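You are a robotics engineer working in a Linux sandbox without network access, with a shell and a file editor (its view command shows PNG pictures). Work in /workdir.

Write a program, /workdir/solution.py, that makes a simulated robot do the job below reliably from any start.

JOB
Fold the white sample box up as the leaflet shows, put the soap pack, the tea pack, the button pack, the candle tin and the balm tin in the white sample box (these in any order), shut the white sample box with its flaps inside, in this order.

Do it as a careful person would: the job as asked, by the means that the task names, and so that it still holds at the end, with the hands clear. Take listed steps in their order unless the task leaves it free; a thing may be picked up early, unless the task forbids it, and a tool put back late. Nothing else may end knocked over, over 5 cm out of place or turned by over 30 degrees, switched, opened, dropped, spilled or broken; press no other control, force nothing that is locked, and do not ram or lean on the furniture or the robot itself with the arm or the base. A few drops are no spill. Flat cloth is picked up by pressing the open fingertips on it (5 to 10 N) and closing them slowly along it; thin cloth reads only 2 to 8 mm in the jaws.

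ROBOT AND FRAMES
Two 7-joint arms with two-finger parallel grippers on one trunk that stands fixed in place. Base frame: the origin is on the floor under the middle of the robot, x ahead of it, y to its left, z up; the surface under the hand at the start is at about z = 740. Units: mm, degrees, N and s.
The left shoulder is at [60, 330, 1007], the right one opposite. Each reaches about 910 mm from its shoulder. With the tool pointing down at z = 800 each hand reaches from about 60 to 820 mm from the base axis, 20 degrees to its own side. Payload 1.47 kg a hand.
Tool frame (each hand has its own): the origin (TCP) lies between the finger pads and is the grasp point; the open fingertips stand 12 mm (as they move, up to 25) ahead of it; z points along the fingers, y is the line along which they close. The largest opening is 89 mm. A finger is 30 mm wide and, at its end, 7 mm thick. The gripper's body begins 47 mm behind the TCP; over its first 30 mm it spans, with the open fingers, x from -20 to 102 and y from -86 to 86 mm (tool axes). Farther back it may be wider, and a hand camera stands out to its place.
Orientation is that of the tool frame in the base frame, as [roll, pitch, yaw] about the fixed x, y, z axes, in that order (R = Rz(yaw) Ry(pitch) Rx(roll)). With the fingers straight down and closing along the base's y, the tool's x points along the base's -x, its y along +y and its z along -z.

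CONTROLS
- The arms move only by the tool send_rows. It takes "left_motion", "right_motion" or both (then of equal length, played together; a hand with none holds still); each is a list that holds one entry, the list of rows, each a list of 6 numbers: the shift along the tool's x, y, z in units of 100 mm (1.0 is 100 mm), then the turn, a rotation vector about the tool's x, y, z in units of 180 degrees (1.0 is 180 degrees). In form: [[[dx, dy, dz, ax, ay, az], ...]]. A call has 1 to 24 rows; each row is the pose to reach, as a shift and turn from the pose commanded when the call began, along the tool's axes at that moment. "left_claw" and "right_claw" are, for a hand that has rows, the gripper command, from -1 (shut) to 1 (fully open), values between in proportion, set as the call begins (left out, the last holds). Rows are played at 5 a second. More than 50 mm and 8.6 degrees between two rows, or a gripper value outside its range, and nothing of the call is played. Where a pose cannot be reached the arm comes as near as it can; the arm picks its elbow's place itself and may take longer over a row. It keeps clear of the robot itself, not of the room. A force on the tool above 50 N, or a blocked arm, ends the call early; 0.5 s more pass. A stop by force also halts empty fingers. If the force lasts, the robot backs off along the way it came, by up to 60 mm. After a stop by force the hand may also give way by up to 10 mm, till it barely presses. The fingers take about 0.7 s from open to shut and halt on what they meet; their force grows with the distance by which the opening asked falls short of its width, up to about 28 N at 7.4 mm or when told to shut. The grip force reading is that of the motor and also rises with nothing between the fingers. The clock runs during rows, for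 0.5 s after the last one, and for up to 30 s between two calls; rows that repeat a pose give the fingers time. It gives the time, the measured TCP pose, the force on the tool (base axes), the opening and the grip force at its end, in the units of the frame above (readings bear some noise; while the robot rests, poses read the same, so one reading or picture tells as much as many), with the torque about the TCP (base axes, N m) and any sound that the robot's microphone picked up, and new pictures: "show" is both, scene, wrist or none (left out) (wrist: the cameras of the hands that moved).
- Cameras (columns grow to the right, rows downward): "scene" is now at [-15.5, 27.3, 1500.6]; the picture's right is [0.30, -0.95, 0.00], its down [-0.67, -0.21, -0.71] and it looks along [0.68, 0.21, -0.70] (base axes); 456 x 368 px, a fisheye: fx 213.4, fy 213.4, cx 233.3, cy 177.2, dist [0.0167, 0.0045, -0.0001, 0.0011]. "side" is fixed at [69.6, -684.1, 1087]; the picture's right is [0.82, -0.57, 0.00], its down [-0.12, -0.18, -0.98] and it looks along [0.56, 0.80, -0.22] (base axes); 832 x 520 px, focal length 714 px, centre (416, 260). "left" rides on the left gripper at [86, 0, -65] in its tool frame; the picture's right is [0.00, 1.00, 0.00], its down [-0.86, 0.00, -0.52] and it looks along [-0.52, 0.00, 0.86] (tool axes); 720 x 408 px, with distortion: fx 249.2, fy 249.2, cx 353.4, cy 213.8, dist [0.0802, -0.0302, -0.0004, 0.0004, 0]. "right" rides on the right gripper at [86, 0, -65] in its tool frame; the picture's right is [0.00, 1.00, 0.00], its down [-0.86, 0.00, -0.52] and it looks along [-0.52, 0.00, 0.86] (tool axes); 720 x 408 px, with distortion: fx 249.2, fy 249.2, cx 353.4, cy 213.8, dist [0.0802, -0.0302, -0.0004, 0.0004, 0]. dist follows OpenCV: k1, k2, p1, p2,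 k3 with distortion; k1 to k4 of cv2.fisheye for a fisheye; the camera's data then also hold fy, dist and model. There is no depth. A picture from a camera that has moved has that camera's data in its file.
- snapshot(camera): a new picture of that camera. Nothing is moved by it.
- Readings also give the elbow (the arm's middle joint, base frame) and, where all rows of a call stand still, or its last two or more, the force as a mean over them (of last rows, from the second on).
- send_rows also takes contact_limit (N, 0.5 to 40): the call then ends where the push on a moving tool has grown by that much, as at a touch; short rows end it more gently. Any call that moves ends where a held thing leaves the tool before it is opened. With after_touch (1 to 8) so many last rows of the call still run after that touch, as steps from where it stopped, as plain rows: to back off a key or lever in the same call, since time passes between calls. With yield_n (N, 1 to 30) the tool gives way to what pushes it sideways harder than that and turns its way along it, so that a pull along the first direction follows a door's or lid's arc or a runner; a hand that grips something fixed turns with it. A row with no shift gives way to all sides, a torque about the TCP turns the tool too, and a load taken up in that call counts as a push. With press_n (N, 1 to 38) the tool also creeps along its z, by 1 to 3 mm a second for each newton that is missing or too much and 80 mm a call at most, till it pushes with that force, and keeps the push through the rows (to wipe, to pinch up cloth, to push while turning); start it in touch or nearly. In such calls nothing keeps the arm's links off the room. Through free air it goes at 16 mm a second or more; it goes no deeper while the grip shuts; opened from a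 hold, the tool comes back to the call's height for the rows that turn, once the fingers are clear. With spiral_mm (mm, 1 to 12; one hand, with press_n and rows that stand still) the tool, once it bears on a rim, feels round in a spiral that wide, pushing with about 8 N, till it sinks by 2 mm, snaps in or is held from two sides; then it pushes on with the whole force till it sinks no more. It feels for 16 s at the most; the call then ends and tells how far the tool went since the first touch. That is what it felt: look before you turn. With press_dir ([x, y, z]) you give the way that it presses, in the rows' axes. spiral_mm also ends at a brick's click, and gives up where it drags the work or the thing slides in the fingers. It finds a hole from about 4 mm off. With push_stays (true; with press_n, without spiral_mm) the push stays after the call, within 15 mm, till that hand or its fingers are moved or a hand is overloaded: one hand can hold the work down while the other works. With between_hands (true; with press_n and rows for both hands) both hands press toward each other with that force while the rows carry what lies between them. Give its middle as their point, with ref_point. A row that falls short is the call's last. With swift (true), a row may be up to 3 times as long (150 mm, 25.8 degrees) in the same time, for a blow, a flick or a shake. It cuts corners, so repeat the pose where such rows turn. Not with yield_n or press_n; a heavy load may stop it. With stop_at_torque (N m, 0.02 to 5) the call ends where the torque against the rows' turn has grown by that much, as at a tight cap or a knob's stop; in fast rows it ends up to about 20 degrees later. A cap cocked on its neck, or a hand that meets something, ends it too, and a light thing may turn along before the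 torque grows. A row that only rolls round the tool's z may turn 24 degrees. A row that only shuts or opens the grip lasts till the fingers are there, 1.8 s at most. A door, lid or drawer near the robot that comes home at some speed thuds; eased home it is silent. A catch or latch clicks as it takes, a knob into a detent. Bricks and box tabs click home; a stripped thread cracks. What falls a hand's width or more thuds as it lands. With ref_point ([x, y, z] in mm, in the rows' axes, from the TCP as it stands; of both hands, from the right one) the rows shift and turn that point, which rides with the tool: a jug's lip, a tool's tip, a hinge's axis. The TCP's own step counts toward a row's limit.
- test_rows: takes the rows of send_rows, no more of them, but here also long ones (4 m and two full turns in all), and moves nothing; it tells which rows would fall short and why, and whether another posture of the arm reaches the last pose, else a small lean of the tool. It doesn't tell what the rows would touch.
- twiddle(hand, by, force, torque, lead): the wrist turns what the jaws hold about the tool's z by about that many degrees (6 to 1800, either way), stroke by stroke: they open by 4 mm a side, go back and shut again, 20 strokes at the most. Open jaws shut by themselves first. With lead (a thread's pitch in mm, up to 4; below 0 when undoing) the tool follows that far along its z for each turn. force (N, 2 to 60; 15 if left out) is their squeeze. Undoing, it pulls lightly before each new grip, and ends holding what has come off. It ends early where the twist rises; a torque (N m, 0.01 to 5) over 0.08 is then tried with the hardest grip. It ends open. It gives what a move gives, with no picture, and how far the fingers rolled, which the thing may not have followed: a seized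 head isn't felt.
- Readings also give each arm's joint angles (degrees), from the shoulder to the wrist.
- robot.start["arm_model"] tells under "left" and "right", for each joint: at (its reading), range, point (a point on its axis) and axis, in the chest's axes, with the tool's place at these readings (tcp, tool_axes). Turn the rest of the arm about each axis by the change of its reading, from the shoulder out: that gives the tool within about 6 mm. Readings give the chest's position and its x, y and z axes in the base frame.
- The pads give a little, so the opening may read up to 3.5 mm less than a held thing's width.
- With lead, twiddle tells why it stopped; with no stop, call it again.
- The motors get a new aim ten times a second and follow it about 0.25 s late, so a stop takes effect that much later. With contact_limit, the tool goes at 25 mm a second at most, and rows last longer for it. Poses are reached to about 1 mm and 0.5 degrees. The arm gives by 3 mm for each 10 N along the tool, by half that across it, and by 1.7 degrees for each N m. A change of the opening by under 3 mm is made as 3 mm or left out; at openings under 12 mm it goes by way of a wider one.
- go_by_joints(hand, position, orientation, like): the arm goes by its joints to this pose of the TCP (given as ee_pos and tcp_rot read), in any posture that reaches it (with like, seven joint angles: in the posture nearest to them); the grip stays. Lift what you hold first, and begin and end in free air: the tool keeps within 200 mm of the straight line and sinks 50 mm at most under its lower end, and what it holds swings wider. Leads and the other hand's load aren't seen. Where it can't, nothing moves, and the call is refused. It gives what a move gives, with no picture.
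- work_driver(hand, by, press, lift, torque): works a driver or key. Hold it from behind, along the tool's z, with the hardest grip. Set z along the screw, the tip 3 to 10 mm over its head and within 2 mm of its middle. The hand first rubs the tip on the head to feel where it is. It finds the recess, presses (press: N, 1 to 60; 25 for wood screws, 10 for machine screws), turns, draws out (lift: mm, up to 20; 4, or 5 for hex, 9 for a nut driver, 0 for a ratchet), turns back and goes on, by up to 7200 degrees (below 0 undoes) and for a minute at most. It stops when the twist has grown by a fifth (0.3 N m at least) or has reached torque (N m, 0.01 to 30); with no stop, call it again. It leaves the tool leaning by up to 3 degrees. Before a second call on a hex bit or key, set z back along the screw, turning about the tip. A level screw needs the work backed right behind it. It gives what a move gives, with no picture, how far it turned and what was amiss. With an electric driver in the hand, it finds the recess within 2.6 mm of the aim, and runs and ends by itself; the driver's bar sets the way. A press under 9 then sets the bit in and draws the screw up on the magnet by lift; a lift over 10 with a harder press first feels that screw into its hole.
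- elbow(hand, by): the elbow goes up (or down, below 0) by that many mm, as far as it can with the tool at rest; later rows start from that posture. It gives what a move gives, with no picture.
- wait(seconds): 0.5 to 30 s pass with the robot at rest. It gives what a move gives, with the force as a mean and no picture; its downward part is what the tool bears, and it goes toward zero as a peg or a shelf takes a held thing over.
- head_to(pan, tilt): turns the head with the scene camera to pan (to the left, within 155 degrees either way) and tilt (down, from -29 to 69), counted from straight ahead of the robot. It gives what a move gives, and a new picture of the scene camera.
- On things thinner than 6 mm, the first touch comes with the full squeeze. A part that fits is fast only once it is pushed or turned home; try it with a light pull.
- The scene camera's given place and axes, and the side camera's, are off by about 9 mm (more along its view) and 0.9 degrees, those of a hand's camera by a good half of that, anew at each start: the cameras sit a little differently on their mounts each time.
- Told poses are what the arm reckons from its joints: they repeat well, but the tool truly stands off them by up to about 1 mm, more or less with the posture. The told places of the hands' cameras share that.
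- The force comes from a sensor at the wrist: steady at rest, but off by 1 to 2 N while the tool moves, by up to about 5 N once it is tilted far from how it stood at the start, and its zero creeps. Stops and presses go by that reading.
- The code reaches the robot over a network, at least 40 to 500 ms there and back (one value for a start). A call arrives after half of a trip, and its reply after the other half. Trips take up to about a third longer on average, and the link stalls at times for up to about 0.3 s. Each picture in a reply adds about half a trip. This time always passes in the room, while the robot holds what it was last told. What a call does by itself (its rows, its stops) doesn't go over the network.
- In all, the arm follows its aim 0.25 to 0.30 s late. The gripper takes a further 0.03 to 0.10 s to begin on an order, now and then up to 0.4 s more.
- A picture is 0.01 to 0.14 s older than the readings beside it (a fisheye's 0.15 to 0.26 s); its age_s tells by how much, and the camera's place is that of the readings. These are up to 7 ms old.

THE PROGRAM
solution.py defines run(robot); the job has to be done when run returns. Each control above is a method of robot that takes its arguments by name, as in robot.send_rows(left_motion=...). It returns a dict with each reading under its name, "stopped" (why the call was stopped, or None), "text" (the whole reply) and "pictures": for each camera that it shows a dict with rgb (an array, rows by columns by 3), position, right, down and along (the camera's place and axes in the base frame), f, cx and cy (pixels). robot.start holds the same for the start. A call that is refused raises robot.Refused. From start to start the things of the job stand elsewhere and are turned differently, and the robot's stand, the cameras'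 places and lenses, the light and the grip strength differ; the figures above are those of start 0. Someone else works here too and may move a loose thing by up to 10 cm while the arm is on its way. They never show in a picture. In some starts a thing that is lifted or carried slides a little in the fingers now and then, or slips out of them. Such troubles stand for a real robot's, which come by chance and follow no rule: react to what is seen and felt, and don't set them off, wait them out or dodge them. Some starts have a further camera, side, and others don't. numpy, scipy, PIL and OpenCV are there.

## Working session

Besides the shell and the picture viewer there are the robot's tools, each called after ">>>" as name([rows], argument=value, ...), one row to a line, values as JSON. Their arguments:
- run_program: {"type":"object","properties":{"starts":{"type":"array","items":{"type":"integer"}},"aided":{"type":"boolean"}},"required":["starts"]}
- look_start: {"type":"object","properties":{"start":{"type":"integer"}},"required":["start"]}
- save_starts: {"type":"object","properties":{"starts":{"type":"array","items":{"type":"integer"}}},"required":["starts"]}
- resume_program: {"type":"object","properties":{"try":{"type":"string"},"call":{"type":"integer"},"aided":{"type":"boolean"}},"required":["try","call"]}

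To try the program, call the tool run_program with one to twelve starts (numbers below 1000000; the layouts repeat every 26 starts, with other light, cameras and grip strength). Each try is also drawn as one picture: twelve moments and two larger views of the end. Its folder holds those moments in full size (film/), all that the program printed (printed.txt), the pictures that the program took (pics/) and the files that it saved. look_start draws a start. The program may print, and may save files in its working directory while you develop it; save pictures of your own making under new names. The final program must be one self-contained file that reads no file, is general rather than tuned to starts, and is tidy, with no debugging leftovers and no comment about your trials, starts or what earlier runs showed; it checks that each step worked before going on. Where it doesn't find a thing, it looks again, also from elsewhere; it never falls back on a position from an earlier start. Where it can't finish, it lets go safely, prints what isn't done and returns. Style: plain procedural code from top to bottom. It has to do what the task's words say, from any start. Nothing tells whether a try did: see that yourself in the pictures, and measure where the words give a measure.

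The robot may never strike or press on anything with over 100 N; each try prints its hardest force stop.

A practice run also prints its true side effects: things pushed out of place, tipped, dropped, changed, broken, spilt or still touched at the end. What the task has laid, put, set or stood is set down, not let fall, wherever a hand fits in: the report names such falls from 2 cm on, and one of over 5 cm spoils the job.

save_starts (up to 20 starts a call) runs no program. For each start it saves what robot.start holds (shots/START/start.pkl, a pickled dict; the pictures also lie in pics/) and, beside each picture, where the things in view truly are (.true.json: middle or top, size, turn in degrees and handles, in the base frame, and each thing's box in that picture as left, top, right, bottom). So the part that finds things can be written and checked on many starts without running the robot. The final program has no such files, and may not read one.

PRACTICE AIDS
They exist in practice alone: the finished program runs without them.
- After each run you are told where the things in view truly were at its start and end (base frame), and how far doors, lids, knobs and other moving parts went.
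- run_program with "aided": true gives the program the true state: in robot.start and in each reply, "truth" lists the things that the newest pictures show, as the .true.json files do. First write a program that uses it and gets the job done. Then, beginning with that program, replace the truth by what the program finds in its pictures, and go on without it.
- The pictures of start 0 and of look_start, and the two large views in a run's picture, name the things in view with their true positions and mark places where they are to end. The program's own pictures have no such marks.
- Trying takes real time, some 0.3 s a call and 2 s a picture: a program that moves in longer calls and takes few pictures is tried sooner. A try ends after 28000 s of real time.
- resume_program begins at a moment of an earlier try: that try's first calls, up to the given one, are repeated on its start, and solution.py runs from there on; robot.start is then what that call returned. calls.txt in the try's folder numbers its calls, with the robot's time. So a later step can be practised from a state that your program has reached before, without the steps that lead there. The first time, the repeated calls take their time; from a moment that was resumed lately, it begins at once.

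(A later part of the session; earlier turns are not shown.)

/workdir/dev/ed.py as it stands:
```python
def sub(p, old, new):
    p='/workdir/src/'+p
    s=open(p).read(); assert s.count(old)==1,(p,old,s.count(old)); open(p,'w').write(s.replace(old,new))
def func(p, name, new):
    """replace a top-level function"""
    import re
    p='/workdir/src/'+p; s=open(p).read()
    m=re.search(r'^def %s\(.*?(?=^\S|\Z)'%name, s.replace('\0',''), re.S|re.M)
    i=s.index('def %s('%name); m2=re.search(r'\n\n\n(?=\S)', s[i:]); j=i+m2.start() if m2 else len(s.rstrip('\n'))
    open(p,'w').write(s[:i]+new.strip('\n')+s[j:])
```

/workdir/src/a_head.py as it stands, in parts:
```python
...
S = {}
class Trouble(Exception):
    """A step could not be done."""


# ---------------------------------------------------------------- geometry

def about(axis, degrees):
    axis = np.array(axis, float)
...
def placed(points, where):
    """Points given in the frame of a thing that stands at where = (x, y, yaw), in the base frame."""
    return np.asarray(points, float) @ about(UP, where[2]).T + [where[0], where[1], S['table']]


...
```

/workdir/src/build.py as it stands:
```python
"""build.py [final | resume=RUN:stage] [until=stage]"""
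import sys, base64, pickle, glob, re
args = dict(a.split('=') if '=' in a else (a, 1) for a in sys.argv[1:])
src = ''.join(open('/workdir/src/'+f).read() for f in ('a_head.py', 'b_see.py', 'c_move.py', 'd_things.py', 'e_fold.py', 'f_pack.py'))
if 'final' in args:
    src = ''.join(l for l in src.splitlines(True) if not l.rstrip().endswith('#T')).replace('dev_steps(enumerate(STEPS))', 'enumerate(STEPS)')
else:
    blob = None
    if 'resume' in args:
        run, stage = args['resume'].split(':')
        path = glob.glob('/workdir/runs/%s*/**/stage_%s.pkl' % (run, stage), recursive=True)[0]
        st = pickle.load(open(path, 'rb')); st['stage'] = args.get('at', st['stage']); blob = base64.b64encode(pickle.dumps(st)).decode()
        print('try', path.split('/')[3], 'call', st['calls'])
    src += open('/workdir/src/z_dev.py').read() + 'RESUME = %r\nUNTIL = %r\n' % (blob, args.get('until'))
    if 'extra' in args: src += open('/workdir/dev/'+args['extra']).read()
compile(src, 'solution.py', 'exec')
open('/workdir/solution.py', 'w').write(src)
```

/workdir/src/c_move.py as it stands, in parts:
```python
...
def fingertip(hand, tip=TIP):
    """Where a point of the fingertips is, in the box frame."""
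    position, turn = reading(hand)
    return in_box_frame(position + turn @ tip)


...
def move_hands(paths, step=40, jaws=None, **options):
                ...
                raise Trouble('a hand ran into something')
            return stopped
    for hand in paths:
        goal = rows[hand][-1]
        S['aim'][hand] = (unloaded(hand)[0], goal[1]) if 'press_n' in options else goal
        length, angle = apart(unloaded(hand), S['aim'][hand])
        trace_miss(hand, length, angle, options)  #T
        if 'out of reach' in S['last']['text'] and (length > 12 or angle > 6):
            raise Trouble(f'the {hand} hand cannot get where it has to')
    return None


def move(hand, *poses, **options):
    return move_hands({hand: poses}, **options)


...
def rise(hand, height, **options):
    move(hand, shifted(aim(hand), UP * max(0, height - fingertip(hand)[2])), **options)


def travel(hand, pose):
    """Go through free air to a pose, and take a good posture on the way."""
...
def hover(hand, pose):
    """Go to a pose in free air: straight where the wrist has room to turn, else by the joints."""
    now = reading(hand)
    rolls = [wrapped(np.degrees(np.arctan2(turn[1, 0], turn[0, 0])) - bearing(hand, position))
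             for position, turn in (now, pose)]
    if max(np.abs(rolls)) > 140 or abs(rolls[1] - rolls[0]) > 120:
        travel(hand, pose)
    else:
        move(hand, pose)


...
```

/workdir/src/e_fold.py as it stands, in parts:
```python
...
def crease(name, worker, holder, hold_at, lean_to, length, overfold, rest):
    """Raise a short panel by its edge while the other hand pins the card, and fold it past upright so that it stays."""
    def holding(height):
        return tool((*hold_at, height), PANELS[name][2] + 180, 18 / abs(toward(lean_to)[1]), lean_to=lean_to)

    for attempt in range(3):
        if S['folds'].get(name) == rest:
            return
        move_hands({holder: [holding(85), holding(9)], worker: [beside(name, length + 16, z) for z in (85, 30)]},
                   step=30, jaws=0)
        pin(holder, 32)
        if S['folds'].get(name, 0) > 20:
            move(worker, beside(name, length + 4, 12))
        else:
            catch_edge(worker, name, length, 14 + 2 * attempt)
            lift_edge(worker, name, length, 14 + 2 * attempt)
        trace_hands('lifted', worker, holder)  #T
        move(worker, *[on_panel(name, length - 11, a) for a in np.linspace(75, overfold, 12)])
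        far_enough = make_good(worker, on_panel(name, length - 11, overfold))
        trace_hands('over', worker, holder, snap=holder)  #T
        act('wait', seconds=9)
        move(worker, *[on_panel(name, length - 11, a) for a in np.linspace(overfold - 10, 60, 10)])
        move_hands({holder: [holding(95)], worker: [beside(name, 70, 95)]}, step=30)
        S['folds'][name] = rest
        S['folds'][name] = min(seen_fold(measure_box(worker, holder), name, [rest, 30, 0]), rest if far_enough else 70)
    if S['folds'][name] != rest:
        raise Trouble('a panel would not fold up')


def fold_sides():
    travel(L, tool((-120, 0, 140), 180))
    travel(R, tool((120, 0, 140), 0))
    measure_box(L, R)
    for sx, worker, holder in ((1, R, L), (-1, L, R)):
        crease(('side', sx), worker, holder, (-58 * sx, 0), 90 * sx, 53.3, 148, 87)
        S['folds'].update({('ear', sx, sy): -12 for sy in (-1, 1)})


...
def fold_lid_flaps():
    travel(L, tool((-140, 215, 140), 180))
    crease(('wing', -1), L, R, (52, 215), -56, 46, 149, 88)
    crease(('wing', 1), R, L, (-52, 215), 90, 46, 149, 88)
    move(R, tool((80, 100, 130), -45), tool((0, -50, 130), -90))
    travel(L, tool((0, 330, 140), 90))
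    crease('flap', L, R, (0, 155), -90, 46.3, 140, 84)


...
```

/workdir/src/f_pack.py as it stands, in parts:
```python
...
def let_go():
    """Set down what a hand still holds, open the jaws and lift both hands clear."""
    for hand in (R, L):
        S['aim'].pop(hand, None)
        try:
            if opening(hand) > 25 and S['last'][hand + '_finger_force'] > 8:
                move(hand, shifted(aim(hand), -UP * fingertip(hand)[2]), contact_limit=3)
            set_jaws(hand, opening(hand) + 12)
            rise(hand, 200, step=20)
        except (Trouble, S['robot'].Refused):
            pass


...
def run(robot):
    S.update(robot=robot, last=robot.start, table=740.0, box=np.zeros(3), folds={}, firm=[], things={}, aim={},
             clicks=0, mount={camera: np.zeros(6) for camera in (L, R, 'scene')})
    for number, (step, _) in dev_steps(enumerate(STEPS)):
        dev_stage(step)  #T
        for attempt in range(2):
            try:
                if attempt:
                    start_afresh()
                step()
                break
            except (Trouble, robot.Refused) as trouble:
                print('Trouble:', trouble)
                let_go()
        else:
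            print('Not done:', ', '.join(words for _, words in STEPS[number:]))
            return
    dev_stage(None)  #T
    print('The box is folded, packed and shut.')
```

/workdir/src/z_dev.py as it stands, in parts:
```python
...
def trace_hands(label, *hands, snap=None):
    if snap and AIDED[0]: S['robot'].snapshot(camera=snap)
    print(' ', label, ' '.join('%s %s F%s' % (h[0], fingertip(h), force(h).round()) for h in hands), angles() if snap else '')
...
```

```bash
cd /workdir/runs; cut -c1-170 059_start21/log.txt | head -90
```

```text
== fold_front @227 t=418 cpu 1
  edge r [  -0.1 -188.4   40.4] F[  0. -10.   3.] l [ 0.5 31.9  7.7] F[-3. -1. 29.] LS=88 RS=86 LF=89 RF=87 LB=90 RB=88 FW=6 WT=18 IW=15
  left r [   0.1 -213.8   30.4] F[0. 0. 0.] l [ 0.5 32.4  7.7] F[-3. -0. 29.] FW=-0 WT=5 IW=-0
  caught r [   0.8 -202.8    0.4] F[-0. -3.  5.] l [ 0.7 32.4  7.7] F[-3. -1. 29.] 
  scoop r [   0.8 -185.8   15.1] F[-0. -3.  0.] l [ 1.  32.8  7.8] F[-3.  0. 29.] FW=8 WT=12 IW=6
  up r [ -0.8 -91.3  87.5] F[ 0. -2.  0.] l [ 1.  32.9  7.8] F[-3.  0. 29.] RF=88 FW=80
  bent r [ -0.7 -48.1  59.4] F[-3. -3.  8.] l [ 1.  32.9  7.8] F[-2.  0. 29.] RS=88 RF=94 FW=90 WT=75 IW=10
  roll 53 r [  1.1 -55.3  49.1] F[ 0. -0.  3.] LF=92 IW=8
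  roll 51 r [  1.  -55.1  41.1] F[-0. -1.  3.] RS=89 WT=88 IW=10
  roll 46 r [  1.  -56.   33.8] F[-1. -1.  5.] LS=90 RS=90 WT=98 IW=16
  roll 40 r [  1.2 -58.6  27.2] F[-1.  1.  5.] LF=90 RF=92 IW=33
  roll 30 r [  1.3 -62.3  21.8] F[0. 2. 4.] IW=52
  roll 23 r [  0.9 -63.8  21.2] F[1. 6. 2.] RF=90 IW=62
  drawn 9.3 r [  0.6 -73.1  10.6] F[ 0. -0.  2.] RS=89 WT=72 IW=109
  pinched 9.3 r [  0.3 -73.5  10.8] F[0. 0. 1.] 
  >> heard: click, click @277
  top r [ -0.5 -72.6  57.2] F[0. 0. 1.] 
  pressed 2 r [ -0.3 -74.1  55.9] F[-5.  2. 29.] WT=90 IW=89
miss @281 right 4.7 0.1 [-82. -31. 115. 124.  38.  49.  12.] []
box [451.9  21.4  -3. ] 0.97 err [-0.1 -0.6 -0. ]  @284
== tray_to_the_right @284 t=498 cpu 1
box [ 469.6 -127.1    0.3] 0.96 err [-0.4 -1.1  0.3]  @293
== fold_lid_flaps @293 t=512 cpu 2
  lifted l [-119.6  215.6   36.4] F[-10.   3.   6.] r [ 55.7 214.6   6. ] F[ 2.  4. 28.] 
  good 1.32
  over l [-66.3 214.7  21.1] F[-1. -1.  4.] r [ 55.8 214.5   6. ] F[ 1.  3. 30.] LW=145
miss @308 right 4.5 0.2 [-112.  -45.  133.   86.   57.   74.    6.] []
box [ 467.  -131.6   -0. ] 0.99 err [-1.  -1.6 -0. ] LW=86 @310
  seen ('wing', -1) [    0. -1808. -4977.]
  lifted r [116.8 211.7  40.2] F[ 5. -1.  3.] l [-54.9 213.3   2.7] F[-2.  3. 33.] 
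  good 0.46
  over r [ 67.3 215.3  20.2] F[ 0. -0.  4.] l [-54.9 213.3   2.7] F[-2.  3. 33.] RW=149
box [ 460.6 -132.1   -0.2] 1.00 err [-1.4 -1.1 -0.2] RW=89 @325
  seen ('wing', 1) [    0. -1461. -4028.]
  lifted l [  2.1 307.2  37.1] F[-1.  5.  3.] r [  2.7 149.4   7.2] F[-6. -1. 32.] 
  good 0.29
  over l [ -0.3 261.4  25.1] F[-0.  1.  3.] r [  2.9 149.4   7.2] F[-6. -1. 31.] FL=136
miss @341 right 8.1 0.2 [-75. -44. 102. 119.  70.  63.  82.] []
box [ 465.3 -141.8    0.8] 0.89 err [-0.7 -4.8 -0.2] FL=80 @343
  seen flap [    0. -1941. -6618.]
== end @343 t=628 cpu 3
The box is folded, packed and shut.
```

```bash
cd /workdir/runs; for d in 052_* 056_*; do echo "## $d"; grep -A1 -E '^  over' $d/log.txt | grep -v '^--' | grep -v '^gap' | grep '  over' | sed -E 's/F\[[^]]*\]//g; s/ +/ /g' | cut -c1-90 | tr '\n' '|' ; echo; grep '^box' $d/log.txt | grep -oE '(RS|LS|LW|RW|FL)=[0-9]+' | tr '\n' ' '; echo; done
```

```text
## 052_start0
 over r [67.4 1.3 28.1] l [-59.5 -1. 3.1] RS=141 RF=-12 RB=-12| over l [-67.3 0.5 25.3] r [58.8 0.6 3.2] LS=147 LF=-28 LB=-28| over l [-67. 214.8 20. ] r [ 54.7 215.2 2.9] LW=150| over r [ 66.8 215.2 19.5] l [-54.6 213.3 2.8] RW=149| over l [ 0. 261.6 25.6] r [ 0.6 153.5 6.9] FL=140|
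RS=84 LS=88 LW=89 RW=89 FL=83 
## 052_start12
 over r [68.1 0.8 27.9] l [-59.6 -0.9 3.1] RS=142 RF=-16 RB=-16| over l [-66.4 -0. 25.8] r [58.7 -0.9 2.9] LS=147 LF=-28 LB=-28| over l [-66.8 214.5 20. ] r [ 53.5 214.9 2.9] LW=149| over r [ 67.3 215.4 20.2] l [-53.8 213.3 2.9] RW=149| over l [ 0.2 261. 25.5] r [ -0.3 153.5 6.8] FL=140|
RS=86 LS=88 LW=89 RW=90 FL=83 
## 052_start20
 over r [68.2 0.7 28.2] l [-60.5 -0.7 3.1] RS=142 RF=-16 RB=-16| over l [-65.9 -0.8 26.2] r [59.1 -0.1 2.9] LS=145 LF=-23 LB=-23| over l [-67.1 214.9 20.7] r [ 54.2 215.7 3.1] LW=147| over r [ 67.7 214.2 20.2] l [-54.4 214. 2. ] RW=148| over l [ -0. 261.3 25. ] r [ 0.5 154.5 6.9] FL=142|
RS=86 LS=87 LW=88 RW=88 FL=84 FL=88 
## 052_start24
 over r [68. 0.2 27.6] l [-59.9 -0.7 3. ] RS=143 RF=-18 RB=-18| over l [-66.5 -0.4 25.9] r [59.9 0.8 3.2] LS=146 LF=-26 LB=-26| over l [-67.4 214.6 20.9] r [ 54.6 215.2 3.4] LW=148| over r [ 67.9 215.5 20.7] l [-54. 212.6 2.6] RW=148| over l [ -0.2 261.1 24.6] r [ 0.2 154. 7.3] FL=141|
RS=87 LS=87 RS=89 LW=88 RW=88 FL=84 
## 056_start10
 over r [67.6 0.4 27.9] l [-60.4 -0.8 3. ] RS=142 RF=-15 RB=-15| over l [-66.7 -0.3 25.7] r [58.9 0.7 3.1] LS=146 LF=-25 LB=-25| over l [-67.6 215. 20.1] r [ 52.5 215.3 2.8] LW=150| over r [ 67.5 214.9 19.9] l [-55.8 211.7 2.6] RW=147| over l [ 0.3 260.9 25.5] r [ 0.3 155. 7.2] FL=141|
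RS=85 LS=87 LW=90 RW=89 FL=84 
## 056_start17
 over r [68.1 0.1 28.2] l [-59. -0.7 3. ] RS=143 RF=-17 RB=-17| over l [-65.4 0. 26. ] r [58.9 0.2 3. ] LS=146 LF=-25 LB=-25|
RS=86 LS=87 
## 056_start18
 over r [68.3 0.3 28.1] l [-59. -0.9 2.6] RS=143 RF=-18 RB=-18| over l [-65.8 -1. 25.9] r [59.3 0.3 2.9] LS=145 LF=-24 LB=-24|
RS=86 LS=87 
## 056_start19
 over r [68. 0.5 28.2] l [-60. -1.1 2.3] RS=143 RF=-18 RB=-18| over l [-66.2 0.5 25.7] r [59.2 0.2 3.4] LS=146 LF=-25 LB=-25|
RS=86 LS=87 
## 056_start21
 over r [67.9 0.2 27.6] l [-60.5 -0.4 3. ] RS=142 RF=-15 RB=-15| over l [-66.3 -0.4 25.8] r [59.1 1.3 2.9] LS=146 LF=-25 LB=-25|
RS=86 LS=87 
## 056_start22
 over r [68.4 -0.2 27.6] l [-59.2 -0.6 3.1] RS=143 RF=-18 RB=-18| over l [-67. 0.8 25.2] r [58.9 -0.4 2.9] LS=147 LF=-28 LB=-28| over l [-70. 215.1 24.6] r [ 55.9 213.8 2.9] LW=137| over r [ 69.1 214.1 19.8] l [-53.7 213.9 2.2] RW=149| over l [ -0.2 261. 25.1] r [ 2.5 150.6 6.8] FL=138|
RS=86 LS=88 LW=81 RW=89 FL=82 
## 056_start4
 over r [68.2 -0.1 27.9] l [-59.5 -0.2 2.7] RS=143 RF=-18 RB=-18| over l [-66.3 0.4 25.6] r [59.4 -0.3 2.7] LS=146 LF=-27 LB=-27| over l [-67.7 214.5 19.8] r [ 52.3 215.8 2.7] LW=150| over r [ 67.5 214.2 20.5] l [-54.4 212.7 2.8] RW=2| over r [ 66.6 215.6 20.2] l [-54.1 212.2 2.7] RW=148| over l [ 0.3 260.6 24.7] r [ -0.1 153.4 6.9] FL=141|
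RS=86 LS=87 LW=90 RW=88 FL=84 
## 056_start5
 over r [67.9 -0.4 27.8] l [-59.7 -1.4 2.8] RS=143 RF=-18 RB=-18| over l [-66.7 0.6 25. ] r [59.7 0.5 3. ] LS=147 LF=-28 LB=-28|
RS=86 LS=88 
```

```bash
cd /workdir; cat > dev/e3.py <<'E'
import sys; sys.path.insert(0,'/workdir/dev')
from ed import *
sub('e_fold.py','''        trace_hands('lifted', worker, holder)  #T
''','''        trace_hands('lifted', worker, holder)  #T
        S['box'][:2] = placed([*(fingertip(holder)[:2] - hold_at), 0], S['box'])[:2]
''')
sub('e_fold.py',"90 * sx, 53.3, 148, 87","90 * sx, 53.3, 147, 87")
sub('e_fold.py',"-56, 46, 149, 88","-56, 46, 148, 88")
sub('e_fold.py',"90, 46, 149, 88","90, 46, 148, 88")
sub('a_head.py','''    """A step could not be done."""
''','''    """A step could not be done."""


class OutOfReach(Trouble):
    """An arm could not follow its path."""
''')
sub('c_move.py',"raise Trouble(f'the {hand} hand cannot get where it has to')","raise OutOfReach(f'the {hand} hand cannot get where it has to')")
sub('c_move.py','''    if max(np.abs(rolls)) > 140 or abs(rolls[1] - rolls[0]) > 120:
        travel(hand, pose)
    else:
        move(hand, pose)
''','''    if max(np.abs(rolls)) < 140 and abs(rolls[1] - rolls[0]) < 120:
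        try:
            move(hand, pose)
            return
        except OutOfReach:
            S['aim'].pop(hand)
    travel(hand, pose)
''')
sub('f_pack.py',"rise(hand, 200, step=20)","rise(hand, 260, step=20)")
sub('f_pack.py',"for attempt in range(2):","for attempt in range(3):")
E
python3 dev/e3.py; sed -n '/== look_round/,/== calibrate/p' runs/056_start5/log.txt | cut -c1-140; cd src; python3 build.py
```

```text
== look_round @0 t=0 cpu 1
box [533.1 146.3 107.9] 0.95 err [ 2.1 -7.7 -0.1]  @16
soap p [644.7 -68.2   6.4] 1.00 err [ -1.3 -11.2  -1.6] @17
tea pa [ 590.4 -156.6  162.4] 1.00 err [ -5.6 -13.6   4.4] @17
button [504.7 -94.   11.2] 1.00 err [ -6.3 -12.  -10.8] @17
candle [ 501.8 -170.3   -1.2] 1.00 err [ 0.8 -5.3 -0. ] @17
balm t [ 676.4 -175.3   -9.3] 1.00 err [ -4.6 -11.3   0. ] @17
table 739.9 190.0 -606.0
== clear_the_ground @17 t=24 cpu 5
candle [ 508.9 -163.2  -14.2] 0.65 err [ 7.9  1.8 -0. ] right 14 0 45 @21
held 0.0
candle [ 439.3 -110.3    5.7] 0.70 err [ 6.3  3.7 -0. ] right 32 0 45 @35
held 44.7
  set down 0.64 [-0.1 -0.2  0.3]
balm t [ 688.1 -162.    -3.7] 0.64 err [7.1 2.  0. ] right 21 0 45 @47
held 44.7
  set down 0.34 [ 0.1  0.2 -0.2]
button [517.9 -80.2  19.7] 0.76 err [ 6.9  1.8 -2.3] right 11 0 36 @59
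held 35.7
  set down -0.11 [0.5 0.2 0.4]
soap p [652.9 -57.1   7.5] 0.87 err [ 6.9 -0.1 -0.5] right 6 0 40 @71
held 40.0
  set down 0.67 [ 0.1 -0.  -0.5]
tea pa [ 603.2 -145.6  159. ] 0.73 err [ 7.2 -2.6  1. ] right -18 0 44 @83
held 43.2
  set down 0.24 [0.4 0.2 0.9]
soap p [ 561.9 -400.2  154.5] 1.00 err [-1.1 -4.2 -0.5] @94
tea pa [ 465.  -301.7  138.6] 1.00 err [ 2.  -6.7 -5.4] @94
button [ 562.6 -304.4  169.3] 1.00 err [-0.4 -5.4 -4.7] @94
candle [ 680.5 -307.     8.5] 1.00 err [-2.5 -6.  -0. ] @94
balm t [ 678.6 -404.2    5.5] 1.00 err [-4.4 -5.2  0. ] @94
== bring_blank @94 t=154 cpu 10
box [488.  193.1 107.1] 0.70 err [ 0.   2.1 -0.9]  @104
box [458.9  35.1  57.4] 0.70 err [ 3.9  0.1 -0.6]  @112
lost [321.6 -27.1   6.8] 0.57
box [318.9 -42.    8.6] 0.73 err [-0.1 -5.   0.6]  @128
lost [295.1 -26.8  -1.7] 0.56
box [291.6 -41.1   0. ] 0.72 err [-1.4 -5.1  1. ]  @142
miss @144 left 162.0 61.8 [ -84. -116.   49.  135.   81.  136.  176.] ['left hand out of reach, approached as far as the arm can: row 3 (row
Trouble: the left hand cannot get where it has to
box [292.5 -40.9   0.2] 0.69 err [-0.5 -4.9  1.2]  @154
box [436.2  18.7  -2.5] 0.89 err [ 1.2  9.7 -0.5]  @164
box [466.8  20.5  -3.8] 0.75 err [ 1.8  8.5 -0.8]  @171
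== calibrate @171 t=296 cpu 17
```

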